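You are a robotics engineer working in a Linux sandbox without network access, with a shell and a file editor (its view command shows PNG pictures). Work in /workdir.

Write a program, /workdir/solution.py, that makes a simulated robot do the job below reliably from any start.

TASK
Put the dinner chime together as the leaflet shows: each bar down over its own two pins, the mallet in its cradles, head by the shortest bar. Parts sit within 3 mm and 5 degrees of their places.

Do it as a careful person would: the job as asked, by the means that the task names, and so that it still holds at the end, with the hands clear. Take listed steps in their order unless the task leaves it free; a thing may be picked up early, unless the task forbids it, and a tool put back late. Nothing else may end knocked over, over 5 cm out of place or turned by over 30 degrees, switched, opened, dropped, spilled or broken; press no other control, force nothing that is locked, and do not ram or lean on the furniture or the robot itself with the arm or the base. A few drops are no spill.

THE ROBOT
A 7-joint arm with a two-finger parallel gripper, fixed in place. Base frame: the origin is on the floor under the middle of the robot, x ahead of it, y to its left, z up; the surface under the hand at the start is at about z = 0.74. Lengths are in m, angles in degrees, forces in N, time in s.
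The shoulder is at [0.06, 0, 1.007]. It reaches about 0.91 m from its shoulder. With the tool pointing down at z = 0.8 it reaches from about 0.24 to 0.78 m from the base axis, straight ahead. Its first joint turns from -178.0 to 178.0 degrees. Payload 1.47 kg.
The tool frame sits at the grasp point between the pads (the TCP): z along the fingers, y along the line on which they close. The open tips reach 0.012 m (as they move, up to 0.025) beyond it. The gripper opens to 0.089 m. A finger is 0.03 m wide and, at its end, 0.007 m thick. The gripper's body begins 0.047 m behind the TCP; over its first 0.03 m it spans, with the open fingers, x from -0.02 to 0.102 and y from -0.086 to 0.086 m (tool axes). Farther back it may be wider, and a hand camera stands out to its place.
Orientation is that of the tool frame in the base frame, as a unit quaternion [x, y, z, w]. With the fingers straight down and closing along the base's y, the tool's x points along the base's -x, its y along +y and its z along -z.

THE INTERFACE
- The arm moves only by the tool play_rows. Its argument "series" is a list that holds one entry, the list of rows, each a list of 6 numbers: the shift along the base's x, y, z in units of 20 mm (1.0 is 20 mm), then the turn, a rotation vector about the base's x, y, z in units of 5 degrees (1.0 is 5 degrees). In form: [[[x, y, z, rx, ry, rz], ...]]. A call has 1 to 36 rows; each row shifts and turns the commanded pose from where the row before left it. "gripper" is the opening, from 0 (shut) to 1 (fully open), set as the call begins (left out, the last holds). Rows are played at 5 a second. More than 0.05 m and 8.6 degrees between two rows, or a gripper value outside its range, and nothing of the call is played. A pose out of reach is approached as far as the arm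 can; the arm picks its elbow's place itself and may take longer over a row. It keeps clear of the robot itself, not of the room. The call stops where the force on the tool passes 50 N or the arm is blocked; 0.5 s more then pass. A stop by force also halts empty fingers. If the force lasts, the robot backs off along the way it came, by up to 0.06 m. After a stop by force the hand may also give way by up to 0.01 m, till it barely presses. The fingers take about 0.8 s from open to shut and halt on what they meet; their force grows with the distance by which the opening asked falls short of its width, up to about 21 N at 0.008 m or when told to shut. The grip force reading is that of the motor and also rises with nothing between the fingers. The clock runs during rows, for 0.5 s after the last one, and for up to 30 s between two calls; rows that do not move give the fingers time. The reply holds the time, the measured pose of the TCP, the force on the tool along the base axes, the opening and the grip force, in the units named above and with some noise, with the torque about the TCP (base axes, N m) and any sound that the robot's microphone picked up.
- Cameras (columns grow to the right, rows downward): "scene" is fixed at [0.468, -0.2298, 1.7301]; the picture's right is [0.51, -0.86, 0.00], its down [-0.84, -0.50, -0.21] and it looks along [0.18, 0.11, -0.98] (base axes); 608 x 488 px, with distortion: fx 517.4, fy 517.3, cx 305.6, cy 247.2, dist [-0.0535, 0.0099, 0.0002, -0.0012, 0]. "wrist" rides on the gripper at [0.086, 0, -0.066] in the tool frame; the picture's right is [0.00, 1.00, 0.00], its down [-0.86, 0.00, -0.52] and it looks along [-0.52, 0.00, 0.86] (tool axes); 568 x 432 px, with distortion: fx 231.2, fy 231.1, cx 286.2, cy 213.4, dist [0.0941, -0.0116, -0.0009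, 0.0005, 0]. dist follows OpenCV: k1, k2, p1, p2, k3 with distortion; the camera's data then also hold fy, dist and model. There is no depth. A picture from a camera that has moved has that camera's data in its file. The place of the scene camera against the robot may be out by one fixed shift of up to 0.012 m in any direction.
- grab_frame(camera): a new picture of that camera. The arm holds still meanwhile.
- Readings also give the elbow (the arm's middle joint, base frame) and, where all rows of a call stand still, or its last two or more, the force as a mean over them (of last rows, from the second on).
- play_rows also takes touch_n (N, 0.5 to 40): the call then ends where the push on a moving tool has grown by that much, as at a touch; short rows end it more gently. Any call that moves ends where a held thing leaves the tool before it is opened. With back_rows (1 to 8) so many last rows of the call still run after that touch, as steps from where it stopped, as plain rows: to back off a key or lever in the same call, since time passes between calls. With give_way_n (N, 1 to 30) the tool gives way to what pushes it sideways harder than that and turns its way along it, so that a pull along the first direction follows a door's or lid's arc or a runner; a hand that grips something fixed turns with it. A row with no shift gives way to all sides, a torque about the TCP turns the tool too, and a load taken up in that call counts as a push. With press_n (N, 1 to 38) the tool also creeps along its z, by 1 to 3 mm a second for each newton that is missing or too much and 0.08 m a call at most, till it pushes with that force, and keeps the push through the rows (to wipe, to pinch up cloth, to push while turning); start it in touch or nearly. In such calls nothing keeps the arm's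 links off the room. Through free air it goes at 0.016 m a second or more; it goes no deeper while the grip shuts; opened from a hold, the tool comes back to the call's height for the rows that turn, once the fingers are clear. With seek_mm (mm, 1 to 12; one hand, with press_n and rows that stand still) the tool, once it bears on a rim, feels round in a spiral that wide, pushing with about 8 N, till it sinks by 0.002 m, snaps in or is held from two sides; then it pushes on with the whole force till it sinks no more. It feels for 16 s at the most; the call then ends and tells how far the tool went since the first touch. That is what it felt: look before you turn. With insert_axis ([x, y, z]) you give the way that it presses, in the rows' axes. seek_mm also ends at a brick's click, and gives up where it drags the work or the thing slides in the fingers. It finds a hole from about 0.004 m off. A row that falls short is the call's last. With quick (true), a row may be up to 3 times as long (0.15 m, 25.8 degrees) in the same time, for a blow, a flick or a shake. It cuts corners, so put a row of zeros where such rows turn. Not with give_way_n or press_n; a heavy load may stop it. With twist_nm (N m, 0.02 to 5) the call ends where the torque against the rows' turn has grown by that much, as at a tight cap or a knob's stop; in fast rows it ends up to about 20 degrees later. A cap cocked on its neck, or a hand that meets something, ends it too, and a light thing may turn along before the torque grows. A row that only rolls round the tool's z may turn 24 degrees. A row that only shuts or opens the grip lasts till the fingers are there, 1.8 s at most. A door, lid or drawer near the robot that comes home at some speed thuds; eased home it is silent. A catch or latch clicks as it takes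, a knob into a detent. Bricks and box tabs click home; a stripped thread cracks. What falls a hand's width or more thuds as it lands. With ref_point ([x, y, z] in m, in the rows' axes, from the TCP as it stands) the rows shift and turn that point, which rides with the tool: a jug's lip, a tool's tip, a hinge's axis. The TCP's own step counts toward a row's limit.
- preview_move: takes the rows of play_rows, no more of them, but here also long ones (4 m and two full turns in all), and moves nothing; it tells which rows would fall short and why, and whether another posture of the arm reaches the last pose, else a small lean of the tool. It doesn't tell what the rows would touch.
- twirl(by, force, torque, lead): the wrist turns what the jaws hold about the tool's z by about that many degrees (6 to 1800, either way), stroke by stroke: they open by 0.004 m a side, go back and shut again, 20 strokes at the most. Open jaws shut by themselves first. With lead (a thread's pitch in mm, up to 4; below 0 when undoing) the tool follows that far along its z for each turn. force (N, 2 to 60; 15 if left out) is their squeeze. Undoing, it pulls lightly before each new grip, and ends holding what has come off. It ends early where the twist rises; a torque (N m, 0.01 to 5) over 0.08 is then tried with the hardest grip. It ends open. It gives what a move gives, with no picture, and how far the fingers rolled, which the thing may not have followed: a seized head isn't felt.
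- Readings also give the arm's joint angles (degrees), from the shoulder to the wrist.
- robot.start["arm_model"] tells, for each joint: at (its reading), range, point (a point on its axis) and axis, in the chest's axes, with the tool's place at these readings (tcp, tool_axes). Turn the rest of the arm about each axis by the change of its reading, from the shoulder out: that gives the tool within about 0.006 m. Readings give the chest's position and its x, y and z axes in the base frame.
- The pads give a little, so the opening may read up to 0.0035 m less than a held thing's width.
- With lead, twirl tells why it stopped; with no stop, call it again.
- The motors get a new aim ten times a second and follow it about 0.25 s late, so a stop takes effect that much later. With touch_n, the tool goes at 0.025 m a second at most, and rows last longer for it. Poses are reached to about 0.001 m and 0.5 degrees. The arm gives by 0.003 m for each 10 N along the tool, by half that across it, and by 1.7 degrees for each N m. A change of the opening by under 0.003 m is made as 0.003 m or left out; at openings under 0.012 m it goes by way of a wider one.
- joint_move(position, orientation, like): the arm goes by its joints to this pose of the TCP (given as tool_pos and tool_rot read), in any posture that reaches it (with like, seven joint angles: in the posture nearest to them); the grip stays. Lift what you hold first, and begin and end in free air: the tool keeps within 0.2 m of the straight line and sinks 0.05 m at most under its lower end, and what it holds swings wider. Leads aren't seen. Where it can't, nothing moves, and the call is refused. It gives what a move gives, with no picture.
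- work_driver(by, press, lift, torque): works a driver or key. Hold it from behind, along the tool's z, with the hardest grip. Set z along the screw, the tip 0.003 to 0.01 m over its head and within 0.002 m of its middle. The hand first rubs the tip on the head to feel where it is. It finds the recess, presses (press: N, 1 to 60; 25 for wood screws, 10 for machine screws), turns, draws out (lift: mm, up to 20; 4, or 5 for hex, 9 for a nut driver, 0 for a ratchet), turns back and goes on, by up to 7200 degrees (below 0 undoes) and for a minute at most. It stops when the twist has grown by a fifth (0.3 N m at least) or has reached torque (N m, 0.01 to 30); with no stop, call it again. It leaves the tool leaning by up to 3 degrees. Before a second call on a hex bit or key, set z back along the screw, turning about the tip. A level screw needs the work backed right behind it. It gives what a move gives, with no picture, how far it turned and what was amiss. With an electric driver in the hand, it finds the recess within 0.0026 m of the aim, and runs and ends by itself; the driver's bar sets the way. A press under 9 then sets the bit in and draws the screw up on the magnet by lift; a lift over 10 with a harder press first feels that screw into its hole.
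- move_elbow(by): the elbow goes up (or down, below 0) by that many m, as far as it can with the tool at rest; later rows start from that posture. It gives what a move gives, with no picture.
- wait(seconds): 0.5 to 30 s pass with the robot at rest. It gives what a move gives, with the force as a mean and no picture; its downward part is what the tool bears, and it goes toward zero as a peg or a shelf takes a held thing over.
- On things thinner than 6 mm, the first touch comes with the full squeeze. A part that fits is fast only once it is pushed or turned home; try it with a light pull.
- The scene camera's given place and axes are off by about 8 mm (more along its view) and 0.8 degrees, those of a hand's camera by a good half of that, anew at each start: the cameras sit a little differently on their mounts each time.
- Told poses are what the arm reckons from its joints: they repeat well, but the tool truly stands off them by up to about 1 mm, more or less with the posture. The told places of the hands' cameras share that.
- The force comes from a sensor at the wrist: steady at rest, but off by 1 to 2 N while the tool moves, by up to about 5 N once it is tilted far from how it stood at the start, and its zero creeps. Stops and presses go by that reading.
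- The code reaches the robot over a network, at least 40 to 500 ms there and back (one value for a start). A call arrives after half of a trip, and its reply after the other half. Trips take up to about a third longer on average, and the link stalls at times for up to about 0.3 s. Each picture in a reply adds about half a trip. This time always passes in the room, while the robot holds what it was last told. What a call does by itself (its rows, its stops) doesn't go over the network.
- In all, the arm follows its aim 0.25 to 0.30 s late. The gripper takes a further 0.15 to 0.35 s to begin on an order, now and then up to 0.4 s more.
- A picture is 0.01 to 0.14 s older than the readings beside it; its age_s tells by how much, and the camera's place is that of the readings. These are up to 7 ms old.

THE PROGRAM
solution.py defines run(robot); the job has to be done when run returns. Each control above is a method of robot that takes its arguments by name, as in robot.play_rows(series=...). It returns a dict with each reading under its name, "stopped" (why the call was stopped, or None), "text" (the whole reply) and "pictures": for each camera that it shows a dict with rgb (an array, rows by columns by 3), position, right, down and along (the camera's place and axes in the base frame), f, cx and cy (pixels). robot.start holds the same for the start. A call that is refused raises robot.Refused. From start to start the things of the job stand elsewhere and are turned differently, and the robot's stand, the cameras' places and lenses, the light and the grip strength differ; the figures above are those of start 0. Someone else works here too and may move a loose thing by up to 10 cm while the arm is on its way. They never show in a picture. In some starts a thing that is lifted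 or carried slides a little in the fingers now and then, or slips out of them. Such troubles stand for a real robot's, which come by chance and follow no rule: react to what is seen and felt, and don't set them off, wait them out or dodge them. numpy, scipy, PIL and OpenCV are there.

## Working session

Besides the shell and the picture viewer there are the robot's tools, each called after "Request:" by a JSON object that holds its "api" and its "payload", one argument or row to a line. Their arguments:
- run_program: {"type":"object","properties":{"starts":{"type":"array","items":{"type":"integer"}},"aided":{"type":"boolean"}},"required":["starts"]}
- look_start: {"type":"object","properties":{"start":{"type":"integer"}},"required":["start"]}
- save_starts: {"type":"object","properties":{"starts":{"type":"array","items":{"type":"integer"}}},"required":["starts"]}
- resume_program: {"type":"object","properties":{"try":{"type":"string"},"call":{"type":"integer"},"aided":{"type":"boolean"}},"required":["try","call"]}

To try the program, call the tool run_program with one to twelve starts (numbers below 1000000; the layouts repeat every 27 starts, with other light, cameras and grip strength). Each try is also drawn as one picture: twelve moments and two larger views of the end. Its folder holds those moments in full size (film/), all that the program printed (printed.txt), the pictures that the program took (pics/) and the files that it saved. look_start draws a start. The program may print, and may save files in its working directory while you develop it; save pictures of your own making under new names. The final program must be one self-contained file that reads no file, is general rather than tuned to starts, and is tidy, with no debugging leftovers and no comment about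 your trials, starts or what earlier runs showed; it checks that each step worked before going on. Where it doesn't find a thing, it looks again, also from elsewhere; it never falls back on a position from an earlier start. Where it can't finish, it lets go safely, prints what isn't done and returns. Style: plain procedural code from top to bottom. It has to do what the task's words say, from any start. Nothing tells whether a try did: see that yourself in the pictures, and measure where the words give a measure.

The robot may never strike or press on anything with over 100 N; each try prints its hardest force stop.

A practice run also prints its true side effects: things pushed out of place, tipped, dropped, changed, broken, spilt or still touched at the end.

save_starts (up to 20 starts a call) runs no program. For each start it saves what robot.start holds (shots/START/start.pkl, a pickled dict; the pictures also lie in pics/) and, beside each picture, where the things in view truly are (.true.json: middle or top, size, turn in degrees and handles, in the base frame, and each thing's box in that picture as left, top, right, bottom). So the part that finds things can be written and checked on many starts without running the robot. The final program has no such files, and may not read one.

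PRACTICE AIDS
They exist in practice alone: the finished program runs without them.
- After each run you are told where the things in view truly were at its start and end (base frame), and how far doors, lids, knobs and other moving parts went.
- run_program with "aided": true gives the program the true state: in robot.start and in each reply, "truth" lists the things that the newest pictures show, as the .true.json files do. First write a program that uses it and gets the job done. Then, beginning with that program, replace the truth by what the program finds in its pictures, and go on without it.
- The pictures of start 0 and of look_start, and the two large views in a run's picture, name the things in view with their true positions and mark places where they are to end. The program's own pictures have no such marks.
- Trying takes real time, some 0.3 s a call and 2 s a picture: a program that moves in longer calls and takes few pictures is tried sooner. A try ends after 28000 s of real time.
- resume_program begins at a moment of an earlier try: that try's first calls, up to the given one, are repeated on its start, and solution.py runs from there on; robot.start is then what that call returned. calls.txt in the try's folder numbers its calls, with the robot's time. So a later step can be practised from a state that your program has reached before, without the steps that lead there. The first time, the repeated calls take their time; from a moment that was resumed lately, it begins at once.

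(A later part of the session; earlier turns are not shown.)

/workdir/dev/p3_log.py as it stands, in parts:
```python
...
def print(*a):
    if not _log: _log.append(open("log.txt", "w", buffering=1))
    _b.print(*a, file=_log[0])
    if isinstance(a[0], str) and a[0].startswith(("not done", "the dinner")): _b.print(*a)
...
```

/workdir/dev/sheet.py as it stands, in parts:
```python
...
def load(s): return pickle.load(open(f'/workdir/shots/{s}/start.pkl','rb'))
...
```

```bash
cd /workdir; cat dev/p1_vision.py
```

```text
"""Put the dinner chime together: four bars over their pins, longest first, then the mallet in its cradles.

Poses are 4 x 4 matrices in the base frame. A bar's and the mallet's frame sits at its middle, x along it (toward
the mallet's head) and z up. The box's frame sits under its middle, x toward the shortest bar, y away from the cradles.
"""
import functools
import itertools

import cv2
import numpy as np
from scipy.ndimage import gaussian_filter1d
from scipy.spatial.transform import Rotation

# The parts, in metres.
NAMES = ["longest bar", "long bar", "short bar", "shortest bar", "mallet"]
LENGTHS = [0.170, 0.152, 0.135, 0.120, 0.190]
MALLET = 4
BAR_WIDTH, BAR_THICK, HOLE_RADIUS, HOLE_SHARE = 0.032, 0.009, 0.0027, 0.276
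HEAD_X, HEAD_RADIUS, SHAFT_RADIUS, TAIL_RADIUS = 0.0805, 0.0145, 0.0052, 0.0035
BOX_X, BOX_Y, BOX_TOP, BOX_RIM, FELT_TOP, PIN_TOP = 0.1044, 0.1144, 0.044, 0.0423, 0.050, 0.065
FELT_X, FELT_Y, DISC_RADIUS = 0.017, 0.006, 0.012
SLOTS_X, SLOTS_Y = [-0.069, -0.023, 0.023, 0.069], 0.020
CRADLES_X, CRADLES_Y, CRADLE_TOP, CRADLED_X, CRADLED_Z = [-0.055, 0.050], -0.092, 0.067, -0.0004, 0.060
STRIPS_X, STRIPS_TOP, REST_CRADLES_X = 0.040, 0.012, 0.048

# Heights of the mallet's head and tail: at rest on the table or in cradles, and leaning on something.
MALLET_AT_REST = [(0.014, 0.005), (0.023, 0.023), (CRADLED_Z, CRADLED_Z)]
MALLET_LEANING = [(0.014, 0.105), (0.014, 0.09), (0.014, 0.075), (0.014, 0.06), (0.014, 0.042), (0.014, 0.025),
                  (0.025, 0.075), (0.025, 0.018), (0.025, 0.005), (0.058, 0.05), (0.058, 0.005), (0.073, 0.064)]

# Slope and roll with which a bar may lie after a fall, the likeliest first.
BAR_LEANS = sorted(itertools.product((0, 12, -12, 24, -24), (0, 20, -20, 40, -40)),
                   key=lambda lean: 2 * abs(lean[0]) + abs(lean[1]))

# The arm and the hand.
SHOULDER = np.array([0.06, 0.0, 1.007])
WRIST_BACK, WRIST_ASIDE, MOST_STRETCH, LEAST_STRETCH, MOST_TWIST = 0.2468, 0.076, 0.646, 0.25, 160
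FULL_OPENING, LEAST_HELD, FINGER_HALF = 0.0887, 0.005, 0.015
FINGER_SHAPE = [(0, 0.007), (0.012, 0.008), (0.024, 0.009), (0.035, 0.011), (0.044, 0.020), (0.060, 0.034)]
HAND_BODY = [[x, y, z] for x, z in ((-0.02, -0.047), (0.04, -0.047), (0.102, -0.047), (-0.045, -0.08))
             for y in np.linspace(-0.086, 0.086, 9)]
USUAL_PITCH, CLEAR_HEIGHT, HOVER = 25, 0.085, 0.020

# Colour mixes that fall off across an edge, from inside to outside; ANY takes every change of colour.
ANY, DARK_WOOD, RED, NOT_RED = (0, 0, 0), (0.5, -1, 0), (1, -1, 0), (-1, 1, 0)

state = {}


# ---------------------------------------------------------------- geometry

def shift(x=0.0, y=0.0, z=0.0):
    pose = np.eye(4)
    pose[:3, 3] = x, y, z
    return pose


def turn(axis, degrees):
    pose = np.eye(4)
    pose[:3, :3] = Rotation.from_euler(axis, degrees, degrees=True).as_matrix()
    return pose


def twist(six):
    """The pose for a shift and a rotation vector."""
    pose = shift(*six[:3])
    pose[:3, :3] = cv2.Rodrigues(np.array(six[3:], float))[0]
    return pose


def carry(pose, points):
    return np.asarray(points, float) @ pose[:3, :3].T + pose[:3, 3]


def unit(vectors):
    return vectors / (np.linalg.norm(vectors, axis=-1, keepdims=True) + 1e-12)


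def wrap(degrees):
    return (degrees + 180) % 360 - 180


def bearing(vector):
    return np.degrees(np.arctan2(vector[1], vector[0]))


def pose_along(middle, direction):
    """A pose with x along the direction and y level."""
    slope = np.degrees(np.arcsin(unit(direction)[2]))
    return shift(*middle) @ turn("z", bearing(direction)) @ turn("y", -slope)


def seat(box, part):
    """Where a part belongs."""
    if part == MALLET:
        return box @ shift(CRADLED_X, CRADLES_Y, CRADLED_Z)
    return box @ shift(SLOTS_X[part], SLOTS_Y, FELT_TOP + BAR_THICK / 2) @ turn("z", 90)


def half_height(part, pose):
    """How far a part's cross-section reaches above and below its middle line."""
    return SHAFT_RADIUS if part == MALLET else np.abs(pose[2, 1:3]) @ [BAR_WIDTH, BAR_THICK] / 2


def on_table(part, pose):
    return pose[2, 3] - half_height(part, pose) < state["table"] + 0.008


def is_canted(part, pose):
    """Whether a bar has one long edge raised."""
    return part != MALLET and abs(pose[2, 1]) > 0.2


def over_box(point, margin=0.0):
    if state["box"] is None:
        return False
    x, y, _ = carry(np.linalg.inv(state["box"]), point)
    return bool(abs(x) < BOX_X + margin and abs(y) < BOX_Y + margin)


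def tip_length(opening):
    """How far the finger tips reach beyond the TCP; they swing on links 55 mm long."""
    return np.sqrt(0.055 ** 2 - (opening / 2 - 0.0089) ** 2) - 0.030


def finger_points(opening, side):
    """The corners of one finger in the tool frame."""
    return np.array([[x, side * (opening / 2 + out), tip_length(opening) - back]
                     for back, thick in FINGER_SHAPE for x in (-FINGER_HALF, 0, FINGER_HALF) for out in (0, thick)])


# ---------------------------------------------------------------- pictures

def make_view(picture, opening=None):
    """A picture with its camera. Given the opening, it is the wrist's: the hand is masked, the mount corrected."""
    left, _, right = np.linalg.svd(np.array([picture["right"], picture["down"], picture["along"]], float).T)
    told = shift(*picture["position"])
    told[:3, :3] = left @ right
    view = {"rgb": np.asarray(picture["rgb"], np.float32), "told": told, "camera": told, "wrist": opening is not None,
            "lens": (picture["f"], picture.get("fy", picture["f"]), picture["cx"], picture["cy"]),
            "dist": picture.get("dist", np.zeros(5)), "exact": opening is not None and state["box"] is not None}
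    view["clear"] = np.zeros(view["rgb"].shape[:2], np.uint8)
    view["clear"][4:-4, 4:-4] = 1
    if view["wrist"]:
        view["camera"] = told @ state["mount_error"]
        mounted = state["mount"] @ state["mount_error"]
        body = [[x, y, -0.047] for x in (0.0, 0.035) for y in (-0.07, 0, 0.07)] + [[0.03, 0, -0.062]]
        parts = [body]
        for side in (-1, 1):
            finger = finger_points(opening, side)
            link = [[x, side * y, -0.06] for x in (-0.018, 0.018) for y in (0.035, 0.08)]
            parts += [finger[:24], finger[18:], np.vstack([finger[30:], link])]
        if opening < 3 * SHAFT_RADIUS:
            parts.append(np.vstack([finger_points(opening, side)[:24] for side in (-1, 1)]))
        for points in parts:
            outline = project(view, np.array(points), mounted).round().astype(np.int32)
            cv2.fillConvexPoly(view["clear"], cv2.convexHull(outline), 0)
    return view


def project(view, points, camera=None):
    camera = view["camera"] if camera is None else camera
    local = (points - camera[:3, 3]) @ camera[:3, :3]
    depth = np.maximum(local[..., 2], 1e-3)
    x, y = np.clip(local[..., 0] / depth, -1.6, 1.6), np.clip(local[..., 1] / depth, -1.6, 1.6)
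    k1, k2, p1, p2, k3 = view["dist"]
    fx, fy, cx, cy = view["lens"]
    r2 = x * x + y * y
    gain = 1 + r2 * (k1 + r2 * (k2 + r2 * k3))
    return np.stack([fx * (x * gain + 2 * p1 * x * y + p2 * (r2 + 2 * x * x)) + cx,
                     fy * (y * gain + p1 * (r2 + 2 * y * y) + 2 * p2 * x * y) + cy], -1)


def sample(image, pixels, mode=cv2.INTER_LINEAR):
    pixels = pixels.astype(np.float32)
    return cv2.remap(image, pixels[..., 0], pixels[..., 1], mode)


def in_sight(view, pixels):
    return sample(view["clear"], pixels[None], cv2.INTER_NEAREST)[0] > 0


def at_height(view, point, z):
    """The point on the same line of sight at another height."""
    eye = view["camera"][:3, 3]
    return eye + (point - eye) * (z - eye[2]) / (point[2] - eye[2])


def plan_view(view, z, cell):
    """The work area as from straight above, on the plane at z: its colours, what is in sight, and its points."""
    eye = view["camera"][:3, 3]
    span = 2.0 * (eye[2] - z)
    xs = np.arange(max(0.15, eye[0] - span), min(0.98, eye[0] + span), cell)
    ys = np.arange(max(-0.85, eye[1] - span), min(0.45, eye[1] + span), cell)
    points = np.stack(np.broadcast_arrays(xs[None, :], ys[:, None], z), -1).astype(np.float32)
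    pixels = project(view, points)
    return sample(view["rgb"], pixels), sample(view["clear"], pixels, cv2.INTER_NEAREST) > 0, points


def peaks(score, least, apart, most):
    """Rows and columns of the highest local maxima; a flat top counts once."""
    tops, found = np.argwhere((score >= cv2.dilate(score, np.ones((apart, apart)))) & (score > least)), []
    for top in sorted(map(tuple, tops), key=lambda place: -score[place]):
        if len(found) < most and all(np.abs(np.subtract(top, other)).max() > apart / 2 for other in found):
            found.append(top)
    return found


# ---------------------------------------------------------------- fitting outlines to pictures
# An outline is a table with one row for each point: place, tangent, outward normal, colour mix, least contrast.

def edge_row(place, tangent, outward, mix, least):
    return np.concatenate([place, tangent, outward, mix, [least]])


def block_edges(eye, middle, half, top, foot, counts, mix, least):
    """The silhouette of an upright block; without a foot, its sides that face the eye are left out."""
    rows = []
    for axis, side in itertools.product((0, 1), (-1, 1)):
        outward, tangent = np.eye(3)[axis] * side, np.eye(3)[1 - axis]
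        centre = np.array([middle[0], middle[1], top]) + outward * half[axis]
        if (eye - centre) @ outward > 0:
            if foot is None:
                continue
            centre[2] = foot
        for along in np.linspace(-1, 1, counts[axis]) * (half[1 - axis] - 0.004):
            rows.append(edge_row(centre + along * tangent, tangent, outward, mix, least))
    return rows


def ring_edges(centre, radius, count, mix, least, first=(1, 0, 0), second=(0, 1, 0)):
    rows = []
    for angle in np.arange(count) * 2 * np.pi / count:
        outward = np.cos(angle) * np.array(first) + np.sin(angle) * np.array(second)
        tangent = np.cos(angle) * np.array(second) - np.sin(angle) * np.array(first)
        rows.append(edge_row(centre + radius * outward, tangent, outward, mix, least))
    return rows


def box_outline(eye, covered=()):
    """The box's rim, sound holes and felts, less what the bars listed in covered hide."""
    rows = block_edges(eye, (0, 0), (BOX_X, BOX_Y), BOX_RIM, 0.0, (24, 24), DARK_WOOD, 4)
    for bar, x in enumerate(SLOTS_X):
        if bar not in covered:
            rows += ring_edges(np.array([x, SLOTS_Y, BOX_TOP]), DISC_RADIUS, 8, NOT_RED, 2)
            for side in (-1, 1):
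                middle = (x, SLOTS_Y + side * HOLE_SHARE * LENGTHS[bar])
                rows += block_edges(eye, middle, (FELT_X, FELT_Y), FELT_TOP, None, (2, 6), RED, 7)
    rows = np.array(rows)
    for bar in set(covered) - {MALLET}:
        places = rows[:, :3]
        x, y, _ = (places + (eye - places) * (FELT_TOP + BAR_THICK / 2 - places[:, 2:]) / (eye[2] - places[:, 2:])).T
        rows = rows[(abs(x - SLOTS_X[bar]) > BAR_WIDTH / 2 + 0.007) | (abs(y - SLOTS_Y) > LENGTHS[bar] / 2 + 0.007)]
    return rows


def bar_outline(eye, bar):
    half = (LENGTHS[bar] / 2, BAR_WIDTH / 2)
    rows = block_edges(eye, (0, 0), half, BAR_THICK / 2, -BAR_THICK / 2, (7, 18), ANY, 6)
    for side in (-1, 1):
        rows += ring_edges(np.array([side * HOLE_SHARE * LENGTHS[bar], 0, BAR_THICK / 2]), HOLE_RADIUS, 6, ANY, 6)
    return np.array(rows)


def mallet_outline(eye):
    axis, head = np.array([1.0, 0, 0]), np.array([HEAD_X, 0, 0])
    sight, distance = unit(head - eye), np.linalg.norm(head - eye)
    across = unit(np.cross(sight, axis))
    radius = HEAD_RADIUS / np.sqrt(1 - min(HEAD_RADIUS / distance, 0.5) ** 2)
    rows = ring_edges(head, radius, 28, RED, 5, np.cross(across, sight), across)
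    rows = [row for row in rows if row[6] > -0.8]
    for x, side in itertools.product(np.linspace(-0.088, 0.060, 16), (-1, 1)):
        rows.append(edge_row(axis * x + side * SHAFT_RADIUS * across, axis, side * across, ANY, 4))
    tail = -axis * LENGTHS[MALLET] / 2
    rim = tail + TAIL_RADIUS * unit(eye * [0, 1, 1]) * np.sign(eye[0] - tail[0])
    rows += [edge_row(rim + aside * across, across, -axis, ANY, 8) for aside in np.linspace(-0.0015, 0.0015, 8)]
    return np.array(rows)


def part_outline(part):
    return mallet_outline if part == MALLET else lambda eye: bar_outline(eye, part)


def outline_in_sight(view, pose, outline_of):
    outline = outline_of(carry(np.linalg.inv(pose), view["camera"][:3, 3]))
    return outline[in_sight(view, project(view, carry(pose, outline[:, :3])))]


def trace(view, pose, outline_of, reach):
    """Look for the edge within reach pixels of each point of an outline."""
    outline = outline_in_sight(view, pose, outline_of)
    if len(outline) < 12:
        return None
    places, mixes = outline[:, :3], outline[:, 9:12]
    pixels, ahead, outside = (project(view, carry(pose, places + 1e-4 * step))
                              for step in (0, outline[:, 3:6], outline[:, 6:9]))
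    along = unit(ahead - pixels)
    across = along[:, ::-1] * [1, -1]
    across *= np.sign(np.sum((outside - pixels) * across, 1))[:, None]
    steps = np.arange(-reach - 2, reach + 2.01, 0.25)
    line = pixels[:, None] + across[:, None] * steps[:, None]
    profile = sum(sample(view["rgb"], line + aside * along[:, None], cv2.INTER_CUBIC) for aside in (-1, 0, 1)) / 3
    fall = -4 * gaussian_filter1d(profile, 3, axis=1, order=1)
    contrast = np.where(mixes.any(1)[:, None], np.einsum("nsc,nc->ns", fall, mixes), np.linalg.norm(fall, axis=2))
    before, here, after = contrast[:, 7:-9], contrast[:, 8:-8], contrast[:, 9:-7]
    merit = here * (here >= before) * (here >= after) * np.exp(-0.5 * (steps[8:-8] / reach) ** 2)
    best = np.arange(len(outline)), merit.argmax(1)
    bend = np.minimum(before[best] - 2 * here[best] + after[best], -1e-6)
    offset = steps[8:-8][best[1]] + np.clip(0.125 * (before[best] - after[best]) / bend, -0.25, 0.25)
    found = (merit[best] > 0) & (here[best] > outline[:, 12])
    return {"view": view, "places": places, "across": across, "pixels": pixels + across * offset[:, None],
            "found": found, "lengthwise": np.abs(outline[:, 3]) > 0.999}


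def misses(edges, pose, camera=None):
    """How many pixels the outline at this pose lies off the traced edges; a constant where none was found."""
    pixels = project(edges["view"], carry(pose, edges["places"]), camera)
    return np.where(edges["found"], np.sum((pixels - edges["pixels"]) * edges["across"], 1), 9.0)


def agreement(edges, miss):
    """The share of an outline that lies on edges; its ends count as much as its sides."""
    close, sides = np.abs(miss) < 0.8, edges["lengthwise"]
    return (close[sides].sum() / max(sides.sum(), 10) + close[~sides].sum() / max((~sides).sum(), 4)) / 2


def settle(misses_at, values, spreads, tolerance):
    """Robust least squares for values that are expected within spreads of zero."""
    for _ in range(4):
        miss = misses_at(values)
        slopes = np.array([misses_at(values + 1e-6 * step) - miss for step in np.eye(len(values))]).T / 1e-6
        weighted = slopes.T / (1 + (miss / tolerance) ** 2) / tolerance ** 2
        values = values - np.linalg.solve(weighted @ slopes + np.diag(spreads ** -2.0),
                                          weighted @ miss + values / spreads ** 2)
    return values


def fit(view, start, outline_of, spreads, reaches):
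    """Move a pose until its outline lies on the picture's edges. Gives the pose and the share that does."""
    values = np.zeros(6)
    for reach in reaches:
        edges = trace(view, start @ twist(values), outline_of, reach)
        if edges is None:
            return start, 0.0
        values = settle(lambda six: misses(edges, start @ twist(six)), values, np.array(spreads), reach / 4)
    pose = start @ twist(values)
    return pose, agreement(edges, misses(edges, pose))


def best_of(fits):
    return max(fits, key=lambda result: result[1], default=(None, 0.0))


def levelled(box):
    return shift(box[0, 3], box[1, 3], state["table"]) @ turn("z", bearing(box[:3, 0]))


def fit_box(view, start, covered, reaches):
    """Fit the box standing on the table; for a camera whose place is not well known, it may float and lean."""
    height, lean = (0.0005, 0.001) if view["exact"] else (0.015, 0.012)
    spreads = [0.02, 0.02, height, lean, lean, 0.2]
    return fit(view, levelled(start), lambda eye: box_outline(eye, covered), spreads, reaches)


def measure_mount(views, boxes):
    """From the box as found in views from several sides: the wrist camera's mounting error, and the box's pose."""
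    def all_misses(values):
        box, wobbles = levelled(boxes[-1]) @ twist(values[6:12]), values[12:].reshape(-1, 6)
        return [misses(edges, box, edges["view"]["told"] @ twist(values[:6]) @ twist(wobble))
                for edges, wobble in zip(traced, wobbles)]

    traced = [trace(view, box, box_outline, 2) for view, box in zip(views, boxes)]
    spreads = np.array([0.008] * 3 + [0.010] * 3 + [0.02, 0.02, 0.001, 1e-4, 1e-4, 0.2]
                       + ([0.0004] * 3 + [0.0005] * 3) * len(views))
    values = np.zeros(len(spreads))
    for tolerance in (10, 3, 1, 0.5):
        values = settle(lambda trial: np.concatenate(all_misses(trial)), values, spreads, tolerance)
    if min(map(agreement, traced, all_misses(values))) < 0.55 or np.abs(values / spreads).max() > 5:
        return None
    return twist(values[:6]), levelled(boxes[-1]) @ twist(values[6:12])


# ---------------------------------------------------------------- finding things anywhere in a picture

def redness(rgb):
    return (rgb[..., 0] - 2 * rgb[..., 1] + rgb[..., 2]) / (rgb.sum(-1) + 40)


def find_box(view):
    """Match the pattern of dark wood, red felts and seated bars, then fit the best matches.

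    With its felts hidden the box looks much the same from all sides, so only turns near the known one are tried.
    """
    cell, covered = 0.003, state["seated"]
    rgb, clear, points = plan_view(view, state["table"] + FELT_TOP, cell)
    offsets = np.arange(-56, 57) * cell
    if min(rgb.shape[:2]) <= len(offsets):
        return None
    red, green = rgb[..., 0], rgb[..., 1]
    felt = np.clip((redness(rgb) - 0.2) / 0.1, 0, 1) * clear
    wood = np.clip((red / (green + 2) - 1.2) / 0.3, 0, 1) * np.clip((75 - green) / 30, 0, 1) * clear
    maps = cv2.copyMakeBorder(np.dstack([wood, felt]).astype(np.float32), 56, 56, 56, 56, cv2.BORDER_CONSTANT)
    x, y = np.meshgrid(offsets, offsets)
    pattern = np.zeros(x.shape + (2,), np.float32)
    pattern[(abs(x) < BOX_X + 0.02) & (abs(y) < BOX_Y + 0.02)] = -1, 0
    pattern[(abs(x) < BOX_X) & (abs(y) < BOX_Y)] = 1, -0.5
    for bar, slot in enumerate(SLOTS_X):
        in_line, along = abs(x - slot) < FELT_X, abs(y - SLOTS_Y)
        if bar in covered:
            pattern[in_line & (along < LENGTHS[bar] / 2)] = -1, 0
        else:
            pattern[in_line & (abs(along - HOLE_SHARE * LENGTHS[bar]) < FELT_Y)] = 0, 5
    guesses = []
    for yaw in range(0, 360, 4) if state["box"] is None else bearing(state["box"][:3, 0]) + np.arange(-44, 45, 4):
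        turned = cv2.warpAffine(pattern, cv2.getRotationMatrix2D((56, 56), -yaw, 1), x.shape)
        _, score, _, (column, row) = cv2.minMaxLoc(cv2.matchTemplate(maps, turned, cv2.TM_CCORR))
        guesses.append((score, yaw, points[row, column]))
    reaches = (20, 12, 6, 4, 3, 2) if view["wrist"] and not view["exact"] else (6, 4, 3, 2)
    tried, fits = [], []
    for _, yaw, point in sorted(guesses, key=lambda guess: -guess[0]):
        if len(tried) < 4 and all(abs(wrap(yaw - other)) > 30 for other in tried):
            tried.append(yaw)
            fits.append(fit_box(view, shift(*point) @ turn("z", yaw), covered, reaches))
    pose, share = best_of(fits)
    return pose if share > 0.5 else None


def find_holes(view, z):
    """Small dark spots with brass all round them."""
    rgb, clear, points = plan_view(view, z, 0.001)
    smooth = cv2.GaussianBlur(rgb, (0, 0), 1.2)
    light = (smooth[..., 0] + smooth[..., 1]) / 2
    ring = np.zeros((17, 17), np.uint8)
    cv2.circle(ring, (8, 8), 7, 1)
    around = cv2.filter2D(smooth, -1, ring / ring.sum())
    brassy = (around[..., 0] > 0.98 * around[..., 1]) & (around[..., 1] > 0.6 * around[..., 0])
    brassy &= (around[..., 2] < 0.75 * around[..., 0]) | (around[..., 0] > 230)
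    score = (cv2.erode(light, ring) - light) / (around[..., 0] + 25) * (brassy & clear)
    return [points[peak].astype(float) for peak in peaks(score.astype(np.float32), 0.08, 9, 30)]


def can_lie(pose, bar, doubt):
    """Whether a bar at this pose would lie on the box, a rest or the table: not in them, and not high above."""
    middle = pose[2, 3] - half_height(bar, pose) - state["table"]
    lower_end = middle - abs(pose[2, 0]) * LENGTHS[bar] / 2
    return (middle > BOX_TOP * over_box(pose[:3, 3], -0.01) - doubt and lower_end > -2 * doubt
            and lower_end < (0.08 if over_box(pose[:3, 3], 0.01) else 0.025) + doubt)


def find_bars(view):
    """Try every pair of holes as every bar, flat first and then leaning. Gives the pose of each bar that is found.

    A bar looks much like a longer one farther away, so of the fits on one line of sight only the best counts.
    """
    table, eye = state["table"], view["camera"][:3, 3]
    tilt, doubt = 0.15 if view["wrist"] else 0.005, 0.004 + 0.035 * (eye[2] - table)
    results = []
    for holes in itertools.combinations(find_holes(view, table + 0.02), 2):
        fits = []
        for (slope, roll), bar in itertools.product(BAR_LEANS if view["exact"] else [(0, 0)], range(MALLET)):
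            if bar == 0 and best_of(fits)[1] > 0.8:
                break
            start = bar_through(eye, holes, bar, slope) @ turn("x", roll) @ shift(z=-BAR_THICK / 2)
            if can_lie(start, bar, doubt) and looks_like_brass(view, start, bar):
                spreads = [0.01, 0.01, 0.02, tilt if roll else tilt / 3, tilt, 0.05]
                pose, share = fit(view, start, part_outline(bar), spreads, (4, 3, 2, 2))
                if share > (0.65 if slope or roll else 0.6) and can_lie(pose, bar, 0.005 if view["exact"] else doubt):
                    fits.append((pose, share - 0.12 * bool(slope or roll), bar))
        if fits:
            results.append(best_of(fits))
    found = {bar: seat(state["box"], bar) for bar in state["seated"] - {MALLET}}
    for pose, _, bar in sorted(results, key=lambda result: -result[1]):
        gaps = [np.linalg.norm(at_height(view, pose[:3, 3], other[2, 3]) - other[:3, 3]) for other in found.values()]
        if min(gaps, default=1) > 0.010:
            found.setdefault(bar, pose)
    return found


def bar_through(eye, holes, bar, slope):
    """The top face of a bar with this slope whose holes lie on the lines of sight through two points."""
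    first, second = ((hole - eye) / (eye - hole)[2] for hole in holes)
    level, rise = 2 * HOLE_SHARE * LENGTHS[bar] * turn("z", slope)[:2, 0]
    depth = (level + rise / 2 * (first + second) @ unit(second - first)) / np.linalg.norm(second - first)
    first, second = eye + first * (depth + rise / 2), eye + second * (depth - rise / 2)
    return pose_along((first + second) / 2, second - first)


def looks_like_brass(view, pose, bar):
    """Whether the top of a bar at this pose would show yellow or a highlight from end to end."""
    places = [[x * LENGTHS[bar], y, BAR_THICK / 2] for x in np.linspace(-0.45, 0.45, 13) for y in (-0.009, 0.009)]
    pixels = project(view, carry(pose, places))
    red, green, blue = sample(view["rgb"], pixels[None])[0][in_sight(view, pixels)].T
    brassy = (red > 0.98 * green) & (green > 0.55 * red) & ((blue < 0.75 * red) | (red > 230))
    return len(red) > 15 and brassy.mean() > 0.85


def find_mallet(view):
    """A round red head, with a pale shaft running from it. It is taken to lean only if that fits clearly better."""
    table, cell = state["table"], 0.001
    rgb, clear, points = plan_view(view, table + HEAD_RADIUS, cell)
    red = (np.clip((redness(rgb) - 0.12) / 0.1, 0, 1) * clear).astype(np.float32)
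    radii = np.hypot(*np.mgrid[-30:31, -30:31]) * cell
    inner, outer = radii < 0.011, (radii > 0.022) & (radii < 0.028)
    score = cv2.filter2D(red, -1, inner / inner.sum() - outer / outer.sum())
    results = []
    for peak in peaks(score, 0.6, 31, 4):
        row, column = peak
        patch = np.s_[max(row - 22, 0):row + 23, max(column - 22, 0):column + 23]
        spot = np.average(points[patch].reshape(-1, 3), 0, red[patch].ravel() ** 2)
        on_box = over_box(at_height(view, spot, table + CRADLED_Z), 0.05)
        for head_z, tail_z in MALLET_AT_REST + MALLET_LEANING * view["exact"]:
            if head_z > BOX_TOP and not on_box:
                continue
            leaning = (head_z, tail_z) in MALLET_LEANING
            height, slope = (0.01, 0.05) if leaning else (0.001 if view["exact"] else 0.01, 0.006)
            spreads = [0.01, 0.01, height, 1e-4, slope, 0.05]
            aimed = aim_shaft(view, at_height(view, spot, table + head_z), tail_z - head_z)
            starts = [aimed @ shift(HEAD_X) @ turn("z", aside) @ shift(-HEAD_X) for aside in (0, -1.2, 1.2)]
            pose, share = best_of(fit(view, start, mallet_outline, spreads, (4, 3, 2, 2)) for start in starts)
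            if share > 0.6 and not (leaning and carry(pose, [-LENGTHS[MALLET] / 2, 0, 0])[2] < table):
                results.append((pose, share - 0.08 * leaning))
    return best_of(results)[0]


def aim_shaft(view, head, higher):
    """The mallet's pose with its head here and its tail this much higher, turned to where a shaft shows best."""
    angles, rise = np.radians(np.arange(0, 360, 0.75)), np.arcsin(higher / (HEAD_X + LENGTHS[MALLET] / 2))
    tails = np.stack([np.cos(angles) * np.cos(rise), np.sin(angles) * np.cos(rise), 0 * angles + np.sin(rise)], 1)
    sides = np.stack([-np.sin(angles), np.cos(angles), 0 * angles], 1)
    line = head + tails[:, None] * np.linspace(0.022, 0.165, 30)[:, None]
    pixels = [project(view, line + aside * sides[:, None]) for aside in (0, -0.008, 0.008)]
    middle, left, right = (sample(view["rgb"], place) for place in pixels)
    woody = (middle[..., 0] > middle[..., 1]) & (middle[..., 1] > 1.15 * middle[..., 2])
    ridge = np.minimum(np.linalg.norm(middle - left, axis=2), np.linalg.norm(middle - right, axis=2))
    score = np.sqrt(np.minimum(ridge, 60)) * woody * sample(view["clear"], pixels[0], cv2.INTER_NEAREST)
    tail = tails[gaussian_filter1d(score.mean(1), 1, mode="wrap").argmax()]
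    return pose_along(head + HEAD_X * tail, -tail)


def find_parts(view):
    found, mallet = find_bars(view), find_mallet(view)
    if mallet is not None:
        found[MALLET] = mallet
    return found
```

```bash
cd /workdir; cat dev/merr.py; grep -n ">> fit_part (4" runs/027_start322/log.txt; awk '/>> fit_part \(4/{f=1} f' runs/027_start322/log.txt | cut -c1-230; grep measure_mount runs/027_start322/log.txt
```

```text
# mallet's end error along / across, from the truth beside the last pictures and my own box yaw
exec(open('/workdir/dev/tv.py').read()); exec(open('/workdir/dev/p2_motion.py').read())
import glob,re,os
for pat in sys.argv[1:]:
  for d in sorted(glob.glob('/workdir/runs/'+pat+'*')):
    if not os.path.exists(d+'/log.txt'): continue
    run=os.path.basename(d); L=open(d+'/log.txt').read().split('\n'); n=None; rec=[]; tip=None
    for i,l in enumerate(L):
        m=re.match(r'\s+#(\d+) picture',l)
        if m: n=int(m[1])
        if l.startswith('>> fit_part'): part=int(l[13])
        if l.startswith('  measure_in_hand') and part==4: tip=l.split('True')[-1].split('<')[0]; hv=n
        if l.startswith('  is_seated = True') and L[i-2].startswith('  refit') and ' 0.80' in L[i-2][24:33].replace('0.799','0.80').replace('0.7998','0.80') and part==4:
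            p=[float(x) for x in re.findall(r'-?\d+\.\d+',L[i-2])[:6]]; rec.append((n,p))
    out=[]
    for n,p in rec:
        v,T=ld(run,n)
        if TN[4] not in T: continue
        update_box(v,[4]); b=state['box']; loc=carry(np.linalg.inv(b),p[:3])
        if abs(loc[1]+0.092)>.01: continue
        tr=b[:3,:3].T@(np.array(T[TN[4]]['centre'])-T['dinner chime box']['centre'])
        out.append('#%d seen %.1f true %.1f,%.1f'%(n,loc[0]*1e3,tr[0]*1e3,tr[1]*1e3+92))
    print(run,tip,out[-2:])
259:>> fit_part (4, 0)
>> fit_part (4, 0)
    #109 t214 rows9 {'gripper': 1.0} <0.5870 -0.1642 0.8971 | 48.6 24.9 -0.1> F [-0.17, -0.07, -0.08] op 0.0884 J [-55, 18, 33, 114, 20, 45, -86] 
    #110 picture wrist
  update_box = True <0.6049 -0.1850 0.7396 | -82.3 0.0 -0.0> (0.0s)
  find_parts = {0:<0.6154 -0.1140 0.7941 | 7.7 0.0 0.0>, 1:<0.6216 -0.1596 0.7941 | 7.7 0.0 0.0>, 2:<0.6278 -0.2051 0.7941 | 7.7 0.0 0.0>, 3:<0.6340 -0.2507 0.7941 | 7.7 0.0 0.0>}  (1.9s)
    #111 t219 rows13 {'gripper': 1.0} <0.5782 -0.1335 0.9299 | -14.3 25.1 0.1> F [0.04, -0.08, -0.04] op 0.0884 J [-41, 1, 26, 132, -1, 22, 0] 
    #112 picture wrist
  find_parts = {0:<0.6154 -0.1140 0.7941 | 7.7 0.0 0.0>, 1:<0.6216 -0.1596 0.7941 | 7.7 0.0 0.0>, 2:<0.6278 -0.2051 0.7941 | 7.7 0.0 0.0>, 3:<0.6340 -0.2507 0.7941 | 7.7 0.0 0.0>}  (1.2s)
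    #113 picture scene
  find_parts = {0:<0.6154 -0.1140 0.7941 | 7.7 0.0 0.0>, 1:<0.6216 -0.1596 0.7941 | 7.7 0.0 0.0>, 2:<0.6278 -0.2051 0.7941 | 7.7 0.0 0.0>, 3:<0.6340 -0.2507 0.7941 | 7.7 0.0 0.0>, 4:<0.3656 -0.4540 0.7475 | 134.4 -2.8 0.0>}  (0.5s
    #114 t226 rows15 {'gripper': 1.0} <0.3442 -0.4324 0.8593 | -45.8 24.9 0.1> F [-0.11, -0.51, -0.07] op 0.0884 J [-59, 7, 3, 138, 21, 11, -30] 
    #115 picture wrist
  find_parts = {0:<0.6154 -0.1140 0.7941 | 7.7 0.0 0.0>, 1:<0.6216 -0.1596 0.7941 | 7.7 0.0 0.0>, 2:<0.6278 -0.2051 0.7941 | 7.7 0.0 0.0>, 3:<0.6340 -0.2507 0.7941 | 7.7 0.0 0.0>, 4:<0.3797 -0.4323 0.7491 | 135.2 -2.8 0.0>}  (0.6s
  off_seat = (0.3363, 0.0531)  (0.0s)
>> pick (4, <0.3797 -0.4323 0.7491 | 135.2 -2.8 0.0>, 0)
  plan_grip = (<0.3864 -0.4389 0.7697 | -44.8 22.2 -0.0>, 0.0264, <-0.0165 0.0000 0.0155 | -180.0 -25.0 0.0>)  (0.2s)
    #116 t229 rows6 {'gripper': 0.3} <0.3869 -0.4387 0.8535 | -44.6 22.1 -0.1> F [-0.1, -0.09, -0.13] op 0.0264 J [-58, 13, 4, 130, 9, 16, -17] 
    #117 t232 rows9 {'touch_n': 4.0, 'gripper': 0.3} <0.3864 -0.4387 0.8200 | -45.0 22.1 0.0> F [0.1, -0.2, -0.07] op 0.0264 J [-58, 18, 5, 130, 10, 10, -18] 
    #118 picture wrist
  refit = <0.3791 -0.4331 0.7501 | 135.3 -3.0 0.0>  (0.0s)
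  plan_grip = (<0.3858 -0.4397 0.7696 | -44.7 22.0 -0.0>, 0.0264, <-0.0161 0.0000 0.0146 | -180.0 -25.0 0.0>)  (0.1s)
    #119 t234 rows7 {'touch_n': 4.0, 'gripper': 0.3} <0.3851 -0.4396 0.7996 | -44.6 22.1 -0.1> F [0.18, -0.24, 0.0] op 0.0264 J [-59, 21, 6, 130, 11, 7, -20] 
    #120 picture wrist
  refit = <0.3789 -0.4330 0.7502 | 135.3 -2.8 0.0>  (0.0s)
    #121 t238 rows8 {'touch_n': 4.0} <0.3863 -0.4401 0.7695 | -44.6 22.1 -0.1> F [-0.06, 0.06, -0.02] op 0.0264 J [-60, 25, 7, 130, 11, 3, -21] 
    #122 picture wrist
  refit = <0.3791 -0.4331 0.7496 | 135.2 -2.8 0.0>  (0.0s)
    #123 t240 rows3 {'gripper': 0.0} <0.3863 -0.4401 0.7695 | -44.6 22.1 -0.1> F [-0.11, 0.06, 0.03] op 0.0099 J [-60, 25, 7, 130, 11, 3, -21] 
    #124 t242 rows6 {} <0.3863 -0.4398 0.7941 | -44.6 22.1 -0.1> F [-0.03, -0.06, -0.35] op 0.0099 J [-59, 22, 6, 130, 11, 6, -20] 
    #125 picture wrist
      TRUTH chime mallet ([0.378, -0.434, 0.775], 135.0, 9)
  measure_in_hand = True (-0.0155, 0.0003, 0.0148) tip -28.3 <0.3797 -0.4339 0.7746 | 135.8 -6.2 -0.0> (0.0s)
  pick = True  (0.5s)
>> set_in (4)
  off_seat = (0.3372, 0.0307)  (0.0s)
    #126 t245 rows7 {} <0.3859 -0.4394 0.8696 | -44.4 22.1 -0.1> F [-0.07, 0.0, -0.26] op 0.0099 J [-57, 11, 4, 129, 9, 18, -17] 
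    #127 t251 rows26 {} <0.5131 -0.1903 0.8595 | 97.1 28.4 0.0> F [-0.15, -0.17, -0.53] op 0.0099 J [-59, 28, 32, 104, 9, 70, -130] 
    #128 picture wrist
      TRUTH chime mallet ([0.514, -0.198, 0.839], -83.0, 10)
  measure_in_hand = True (-0.0169, 0.0005, 0.0140) tip -23.0 <0.5146 -0.1984 0.8392 | -83.0 5.3 -0.1> (0.0s)
  update_box = True <0.6050 -0.1846 0.7400 | -82.3 0.0 0.0> (0.0s)
  off_seat = (0.0024, 0.0441)  (0.0s)
    #129 t254 rows7 {'touch_n': 4.0} <0.5124 -0.1870 0.8396 | 98.1 23.1 -0.1> F [-0.02, -0.17, -0.45] op 0.0099 J [-58, 26, 31, 108, 6, 62, -129] 
    #130 picture wrist
      TRUTH chime mallet ([0.514, -0.197, 0.82], -82.0, 9)
  measure_in_hand = True (-0.0175, 0.0005, 0.0137) tip -22.3 <0.5145 -0.1975 0.8201 | -82.0 0.8 0.0> (0.0s)
  update_box = True <0.6050 -0.1847 0.7398 | -82.3 -0.0 0.0> (0.0s)
  off_seat = (0.0012, 0.0210)  (0.0s)
    #131 t256 rows6 {'touch_n': 4.0} <0.5116 -0.1852 0.8392 | 97.6 22.2 -0.2> F [-0.02, -0.37, -0.3] op 0.0099 J [-57, 25, 31, 110, 6, 61, -129] 
    #132 picture wrist
  measure_in_hand = True (-0.0173, 0.0005, 0.0138) tip -22.4 <0.5136 -0.1959 0.8199 | -82.4 -0.2 0.1> (0.0s)
  update_box = True <0.6049 -0.1844 0.7398 | -82.3 -0.0 0.0> (0.0s)
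  off_seat = (0.0005, 0.0203)  (0.0s)
    #133 t259 rows7 {'touch_n': 3.0} <0.5119 -0.1852 0.8221 | 97.6 22.2 -0.2> F [-0.5, -0.1, -0.5] op 0.0099 J [-57, 27, 30, 110, 5, 59, -129] ["stopped in row 6: the force on the tool changed by as much as was asked; the commande
    #134 t260 rows6 {'touch_n': 3.0} <0.5121 -0.1856 0.8208 | 97.6 22.2 -0.2> F [-0.3, -0.3, 0.1] op 0.0099 J [-57, 27, 30, 110, 5, 59, -129] ["stopped in row 3: the force on the tool changed by as much as was asked; the commanded
    #135 picture wrist
      TRUTH chime mallet ([0.513, -0.196, 0.8], -83.0, 9)
  measure_in_hand = True (-0.0168, 0.0004, 0.0140) tip -21.3 <0.5139 -0.1957 0.8015 | -82.2 0.9 0.1> (0.0s)
  update_box = True <0.6050 -0.1846 0.7398 | -82.3 -0.0 0.0> (0.0s)
  off_seat = (0.0009, 0.0024)  (0.0s)
  set_in = True  (0.3s)
    #136 t262 rows6 {} <0.5121 -0.1856 0.8217 | 97.6 22.2 -0.2> F [0.04, -0.11, -0.4] op 0.0099 J [-57, 27, 30, 110, 5, 59, -129] 
    #137 t264 rows3 {'gripper': 0.2} <0.5121 -0.1856 0.8217 | 97.6 22.2 -0.2> F [0.09, -0.11, -0.27] op 0.018 J [-57, 27, 30, 110, 5, 59, -129] 
    #138 t266 rows6 {} <0.5119 -0.1855 0.8619 | 97.7 22.1 -0.2> F [-0.27, -0.1, 0.08] op 0.018 J [-58, 23, 31, 108, 7, 64, -129] 
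    #139 picture wrist
  update_box = True <0.6049 -0.1846 0.7397 | -82.3 0.0 -0.0> (0.0s)
  refit = <0.5138 -0.1950 0.8005 | -82.1 -0.0 -0.0>  (0.0s)
  off_seat = (0.0016, 0.0008)  (0.0s)
  is_seated = True  (0.0s)
  fit_part = True  (5.2s)
    #140 t272 rows22 {'gripper': 1.0} <0.5757 -0.1754 0.8798 | -18.8 25.3 -0.0> F [-0.1, -0.27, -0.17] op 0.0887 J [-28, 9, 9, 132, -4, 14, 3] 
    #141 picture wrist
  update_box = True <0.6046 -0.1849 0.7395 | -82.3 0.0 0.0> (0.0s)
  refit = <0.6161 -0.1142 0.7961 | 7.6 -0.3 0.0>  (0.0s)
  off_seat = (0.0010, 0.0023)  (0.0s)
  is_seated = True  (0.0s)
  refit = <0.6223 -0.1588 0.7962 | 7.6 0.2 0.1>  (0.0s)
  off_seat = (0.0012, 0.0024)  (0.0s)
  is_seated = True  (0.0s)
  refit = <0.6281 -0.2042 0.7967 | 7.7 0.8 -0.0>  (0.0s)
  off_seat = (0.0010, 0.0033)  (0.0s)
  is_seated = True  (0.0s)
  refit = <0.6343 -0.2506 0.7951 | 8.1 -1.1 0.0>  (0.0s)
  off_seat = (0.0007, 0.0017)  (0.0s)
  is_seated = True  (0.0s)
  refit = <0.5130 -0.1959 0.7994 | -82.4 0.7 0.0>  (0.0s)
  off_seat = (0.0010, 0.0008)  (0.0s)
  is_seated = True  (0.0s)
    #142 t278 rows22 {'gripper': 1.0} <0.2601 0.3006 0.9898 | 55.9 -0.2 -0.1> F [-0.23, 0.09, -0.2] op 0.0887 J [9, -30, 40, 134, 20, 71, -17] 
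the dinner chime is together
  measure_mount = (<0.0064 0.0013 -0.0102 | -0.1 -0.4 -0.1>, <0.6048 -0.1853 0.7398 | -82.3 -0.0 -0.0>)  (0.1s)
```

```bash
cd /workdir; ls runs | cut -c1-3 | uniq -c | tr '\n' ' '; echo; python3 dev/merr.py 017_ 018_ 019_ 020_ 023_ 024_ 025_ 026_ 027_ 2>&1 | cut -c1-150
```

```text
      1 003       1 004       1 005       1 006       4 007      12 008      12 009      12 010      12 011      12 012      12 013       1 014       1 015      12 016       1 017       1 018       1 019      12 020      12 021      12 022       1 023       1 024       1 025      12 026       6 027 
020_start104  (0.0052, 0.0003, 0.0253) tip 23.3  ['#135 seen -0.2 true 0.7,0.0', '#137 seen 0.1 true 0.7,0.0']
020_start112  (-0.0044, -0.0003, 0.0198) tip 23.3  ['#166 seen -0.2 true 0.4,-0.3', '#168 seen 0.5 true 0.4,-0.3']
020_start113  (-0.0048, 0.0006, 0.0203) tip -26.3  ['#205 seen 0.4 true -0.1,-0.1', '#209 seen -0.1 true -0.3,-0.1']
020_start114  (-0.0162, 0.0004, 0.0148) tip -23.1  ['#135 seen -0.9 true -0.8,-0.1', '#137 seen -0.3 true -0.7,-0.1']
020_start115  (-0.0153, -0.0000, 0.0127) tip -26.6  ['#129 seen -0.4 true -1.3,0.9', '#133 seen -0.8 true -1.3,0.9']
020_start116  (0.0052, 0.0002, 0.0246) tip 22.6  ['#180 seen -0.4 true -1.1,-0.0', '#182 seen 0.4 true -1.1,-0.1']
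020_start117  (0.0045, 0.0007, 0.0252) tip 23.1  ['#184 seen -0.3 true -0.1,-0.1', '#186 seen -0.4 true -0.0,-0.1']
020_start118  (0.0049, 0.0003, 0.0248) tip 23.4  ['#127 seen -0.4 true -0.1,0.8', '#129 seen -0.1 true 0.1,0.8']
020_start119  (0.0050, -0.0000, 0.0253) tip 23.5  ['#131 seen -1.0 true -1.7,0.1', '#135 seen -0.7 true -1.8,0.1']
020_start120  (-0.0154, 0.0005, 0.0146) tip -29.3  ['#142 seen -0.1 true -1.1,-1.0', '#146 seen 0.0 true -1.0,-1.0']
020_start121  (0.0045, -0.0001, 0.0245) tip 22.8  ['#142 seen 0.3 true 1.6,0.0', '#146 seen 0.7 true 1.8,0.0']
020_start122  (-0.0028, 0.0001, 0.0206) tip 27.3  ['#151 seen -0.4 true -0.9,0.0', '#155 seen -0.3 true -0.9,-0.0']
026_start213  (-0.0155, -0.0001, 0.0147) tip -28.5  ['#136 seen 0.0 true 0.3,-0.7', '#140 seen 0.3 true 0.2,-0.7']
026_start305  (0.0054, 0.0001, 0.0252) tip 23.5  ['#128 seen -0.5 true 0.5,-0.1', '#130 seen 0.2 true 0.6,-0.1']
026_start306  (0.0041, -0.0001, 0.0247) tip 22.9  ['#134 seen -0.2 true 0.3,0.9', '#138 seen -0.0 true 0.5,0.9']
026_start307  (0.0058, 0.0001, 0.0242) tip 23.6  ['#128 seen -0.3 true -1.3,0.8', '#130 seen -0.5 true -1.2,0.8']
026_start313  (0.0056, 0.0004, 0.0242) tip 23.0  ['#130 seen -0.3 true -0.5,-0.8', '#134 seen 0.1 true -0.7,-0.8']
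026_start314  (0.0049, 0.0004, 0.0246) tip 23.1  ['#325 seen 0.0 true 3.0,-0.4', '#368 seen 0.4 true 3.0,-0.4']
026_start315  (0.0048, 0.0001, 0.0258) tip 23.0  ['#131 seen -0.1 true 0.1,-0.0', '#133 seen 0.2 true 0.1,-0.0']
026_start316  (-0.0038, 0.0003, 0.0209) tip 29.4  ['#153 seen 0.7 true 1.1,0.4', '#155 seen 1.1 true 1.1,0.4']
026_start317  (-0.0054, 0.0001, 0.0230) tip 29.1  ['#149 seen 0.2 true 0.2,-0.4', '#153 seen 0.4 true 0.2,-0.4']
026_start318  (0.0041, -0.0004, 0.0278) tip 23.0  []
026_start321  (-0.0153, 0.0004, 0.0147) tip -33.2  ['#143 seen 0.9 true 0.1,0.3', '#147 seen 1.1 true 0.0,0.3']
026_start322  (-0.0163, 0.0001, 0.0144) tip -20.6  ['#144 seen -1.1 true -2.1,0.5', '#148 seen -0.8 true -2.1,0.5']
027_start308  (0.0062, -0.0000, 0.0240) tip 18.5  ['#130 seen -0.3 true 0.3,-0.8', '#136 seen 0.2 true 0.3,-0.8']
027_start309  (-0.0149, 0.0005, 0.0152) tip -29.3  ['#146 seen 0.5 true 0.9,-1.0', '#148 seen 0.6 true 0.7,-1.0']
027_start310  (0.0055, 0.0003, 0.0247) tip 24.0  ['#136 seen -0.5 true -0.2,0.0', '#140 seen 0.1 true 0.0,-0.0']
027_start314  (0.0128, 0.0006, 0.0318) tip 31.6  ['#168 seen -0.5 true 0.4,-1.2', '#170 seen -0.4 true 0.3,-1.2']
027_start318  (0.0044, -0.0001, 0.0266) tip 24.3  ['#132 seen -0.0 true 0.3,0.7', '#136 seen 0.3 true 0.3,0.7']
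027_start322  (-0.0168, 0.0004, 0.0140) tip -21.3  ['#139 seen -1.9 true -3.3,0.6', '#141 seen -1.3 true -3.2,0.6']
```

```bash
cd /workdir; cat dev/tv.py; head -30 dev/merr5.py; python3 - <<E
import pickle
d=pickle.load(open('runs/027_start322/v141.pkl','rb'))
for t in d['truth']: print(t)
E
```

```text
import pickle,json,time,sys
exec(open('/workdir/dev/p1_vision.py').read())
TN=['longest chime bar','long chime bar','short chime bar','shortest chime bar','chime mallet']
def reset():
    mount=shift(0.0864,0,-0.0664); mount[:3,:3]=np.array([[0,1,0],[-.8561,0,-.5167],[-.5167,0,.8561]]).T
    state.update(table=0.74,box=None,seated=set(),mount=mount,mount_error=np.eye(4))
reset()
def lv(f,op=0.0887):
    r=pickle.load(open(f,'rb')); k=list(r['pictures'])[-1]
    return make_view(r['pictures'][k],r.get('opening',op) if k=='wrist' else None),r
def err(pose,t,part):
    if pose is None: return 'NONE'
    d=(pose[:3,3]-t['centre'])*1000
    a=bearing(pose[:3,0])-t['yaw']
    if part=='box': d[2]+=32.5; a=wrap(a)
    elif part==MALLET: a=wrap(a)
    else: a=(a-90+90)%180-90
    return '%.0f,%.0f,%.0f/%.1f'%(*d,a)+('!!!' if np.hypot(*d[:2])>35 or abs(a)>5 else '')
def draw(view,items,sc=2):
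    im=view['rgb'].copy(); im[view['clear']==0]=im[view['clear']==0]*0.6+[0,0,80]
    im=cv2.resize(np.clip(im*1.2,0,255).astype(np.uint8),None,fx=sc,fy=sc,interpolation=cv2.INTER_CUBIC)
    for pose,fn in items:
        if pose is None: continue
        e=trace(view,pose,fn,2)
        o=fn(carry(np.linalg.inv(pose),view['camera'][:3,3]))
        for p in project(view,carry(pose,o[:,:3])): cv2.circle(im,tuple(((p+.5)*sc-.5).round().astype(int)),1,(255,0,255),-1)
        if e:
            for p,m in zip(project(view,carry(pose,e['places'])),misses(e,pose)):
                if abs(m)<.8: cv2.circle(im,tuple(((p+.5)*sc-.5).round().astype(int)),1,(0,255,0),-1)
    return im
def sheet(ims,cols,out='/workdir/dev/a.png'):
    h=max(i.shape[0] for i in ims); w=max(i.shape[1] for i in ims)
    ims=[np.pad(i,((0,h-i.shape[0]),(0,w-i.shape[1]),(0,0))) for i in ims]
    while len(ims)%cols: ims.append(ims[0]*0)
    cv2.imwrite(out,np.vstack([np.hstack(ims[i:i+cols]) for i in range(0,len(ims),cols)])[...,::-1])

def find_part(v,p): return find_mallet(v) if p==4 else find_bars(v).get(p)
def find_bar(v,p): return find_bars(v).get(p)
def ld(run,n,setstate=True):
    import glob
    d=glob.glob(f'/workdir/runs/{run:03d}_*')[0] if isinstance(run,int) else '/workdir/runs/'+run
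    r=pickle.load(open(f'{d}/v{n:03d}.pkl','rb')); pic=dict(r['pic'],rgb=cv2.imread(f'{d}/v{n:03d}.png')[...,::-1].copy())
    if setstate: state.update(r['state'])
    v=make_view(pic,state['opening'] if r['camera']=='wrist' else None)
    return v,{t['name']:t for t in r['truth'] or []}
def fm(v):
    if v is None: return 'None'
    a=Rotation.from_matrix(v[:3,:3]).as_euler('ZYX',degrees=True)
    return "<%.4f %.4f %.4f | %.1f %.1f %.1f>" % (*v[:3, 3], *a)
# replay every carry of a part from its first picture
exec(open('/workdir/dev/tv.py').read()); exec(open('/workdir/dev/p2_motion.py').read())
import glob,re,os
from multiprocessing import Pool
def job(d):
    run=os.path.basename(d); L=open(d+'/log.txt').read().split('\n'); carries=[]
    for l in L:
        m=re.match(r'\s+#(\d+) picture',l)
        if m: n=int(m[1])
        if l.startswith('>> fit_part'): part=int(l[13]); var=int(l[16]); carries.append((part,var,[]))
        if l.startswith('  measure_in_hand'): carries[-1][2].append(n)
    out=[]
    for part,var,ns in carries:
        ih=None
        if (part==4)!=(sys.argv[1]=='m'): continue
        for k,n in enumerate(ns):
            v,T=ld(run,n)
            if ih: state['in_hand']=ih
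            ok=measure_in_hand(v); ih=state['in_hand']; p=held_pose()
            if TN[part] not in T: continue
            e=p[:3,:3].T@(p[:3,3]-T[TN[part]]['centre'])*1e3
            out.append((run,n,k,var,ok,np.sign(ih[1][0,0]),*e))
    return out
ds=[d for p in sys.argv[2:] for d in sorted(glob.glob('/workdir/runs/'+p+'*')) if os.path.exists(d+'/log.txt')]
R=sum(Pool(2).map(job,ds),[]); A=np.array([r[2:] for r in R],float)
for w in (1,-1):
    B=A[(A[:,3]==w)&(A[:,2]>0)&(A[:,0]>0)]; print(w,len(B),'median',np.median(B[:,4:],0).round(2),'p90',np.percentile(abs(B[:,4:]),90,axis=0).round(2))
seen=set()
for r in R:
    if (not r[4] or abs(r[6])>2.2 or abs(r[8])>5) and r[0] not in seen: print(r[:5],np.round(r[5:],1)); seen.add(r[0])
{'name': 'dinner chime box', 'centre': [0.604, -0.187, 0.772], 'size': [0.21, 0.23, 0.065], 'yaw': -83.0, 'tilt': 0, 'foot_top_z': [0.74, 0.805]}
{'name': 'longest chime bar', 'centre': [0.617, -0.116, 0.794], 'size': [0.032, 0.17, 0.009], 'yaw': -83.0, 'tilt': 0, 'foot_top_z': [0.79, 0.799]}
{'name': 'long chime bar', 'centre': [0.622, -0.161, 0.794], 'size': [0.032, 0.152, 0.009], 'yaw': -83.0, 'tilt': 0, 'foot_top_z': [0.79, 0.799]}
{'name': 'short chime bar', 'centre': [0.627, -0.206, 0.794], 'size': [0.032, 0.135, 0.009], 'yaw': -83.0, 'tilt': 0, 'foot_top_z': [0.79, 0.799]}
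{'name': 'shortest chime bar', 'centre': [0.633, -0.252, 0.794], 'size': [0.032, 0.12, 0.009], 'yaw': -83.0, 'tilt': 0, 'foot_top_z': [0.79, 0.799]}
{'name': 'chime mallet', 'centre': [0.513, -0.196, 0.8], 'size': [0.19, 0.029, 0.029], 'yaw': -83.0, 'tilt': 9, 'foot_top_z': [0.784, 0.816]}
{'name': 'right bar rest', 'centre': [0.608, -0.427, 0.754], 'size': [0.14, 0.19, 0.028], 'yaw': -99.0, 'tilt': 0, 'foot_top_z': [0.74, 0.768]}
{'name': 'leaflet', 'centre': [0.874, -0.17, 0.873], 'size': [0.42, 0.193, 0.265], 'yaw': -89.0, 'tilt': 0, 'foot_top_z': [0.74, 1.005]}
{'name': 'left bar rest', 'centre': [0.654, 0.081, 0.746], 'size': [0.14, 0.1, 0.012], 'yaw': -90.0, 'tilt': 0, 'foot_top_z': [0.74, 0.752]}
```

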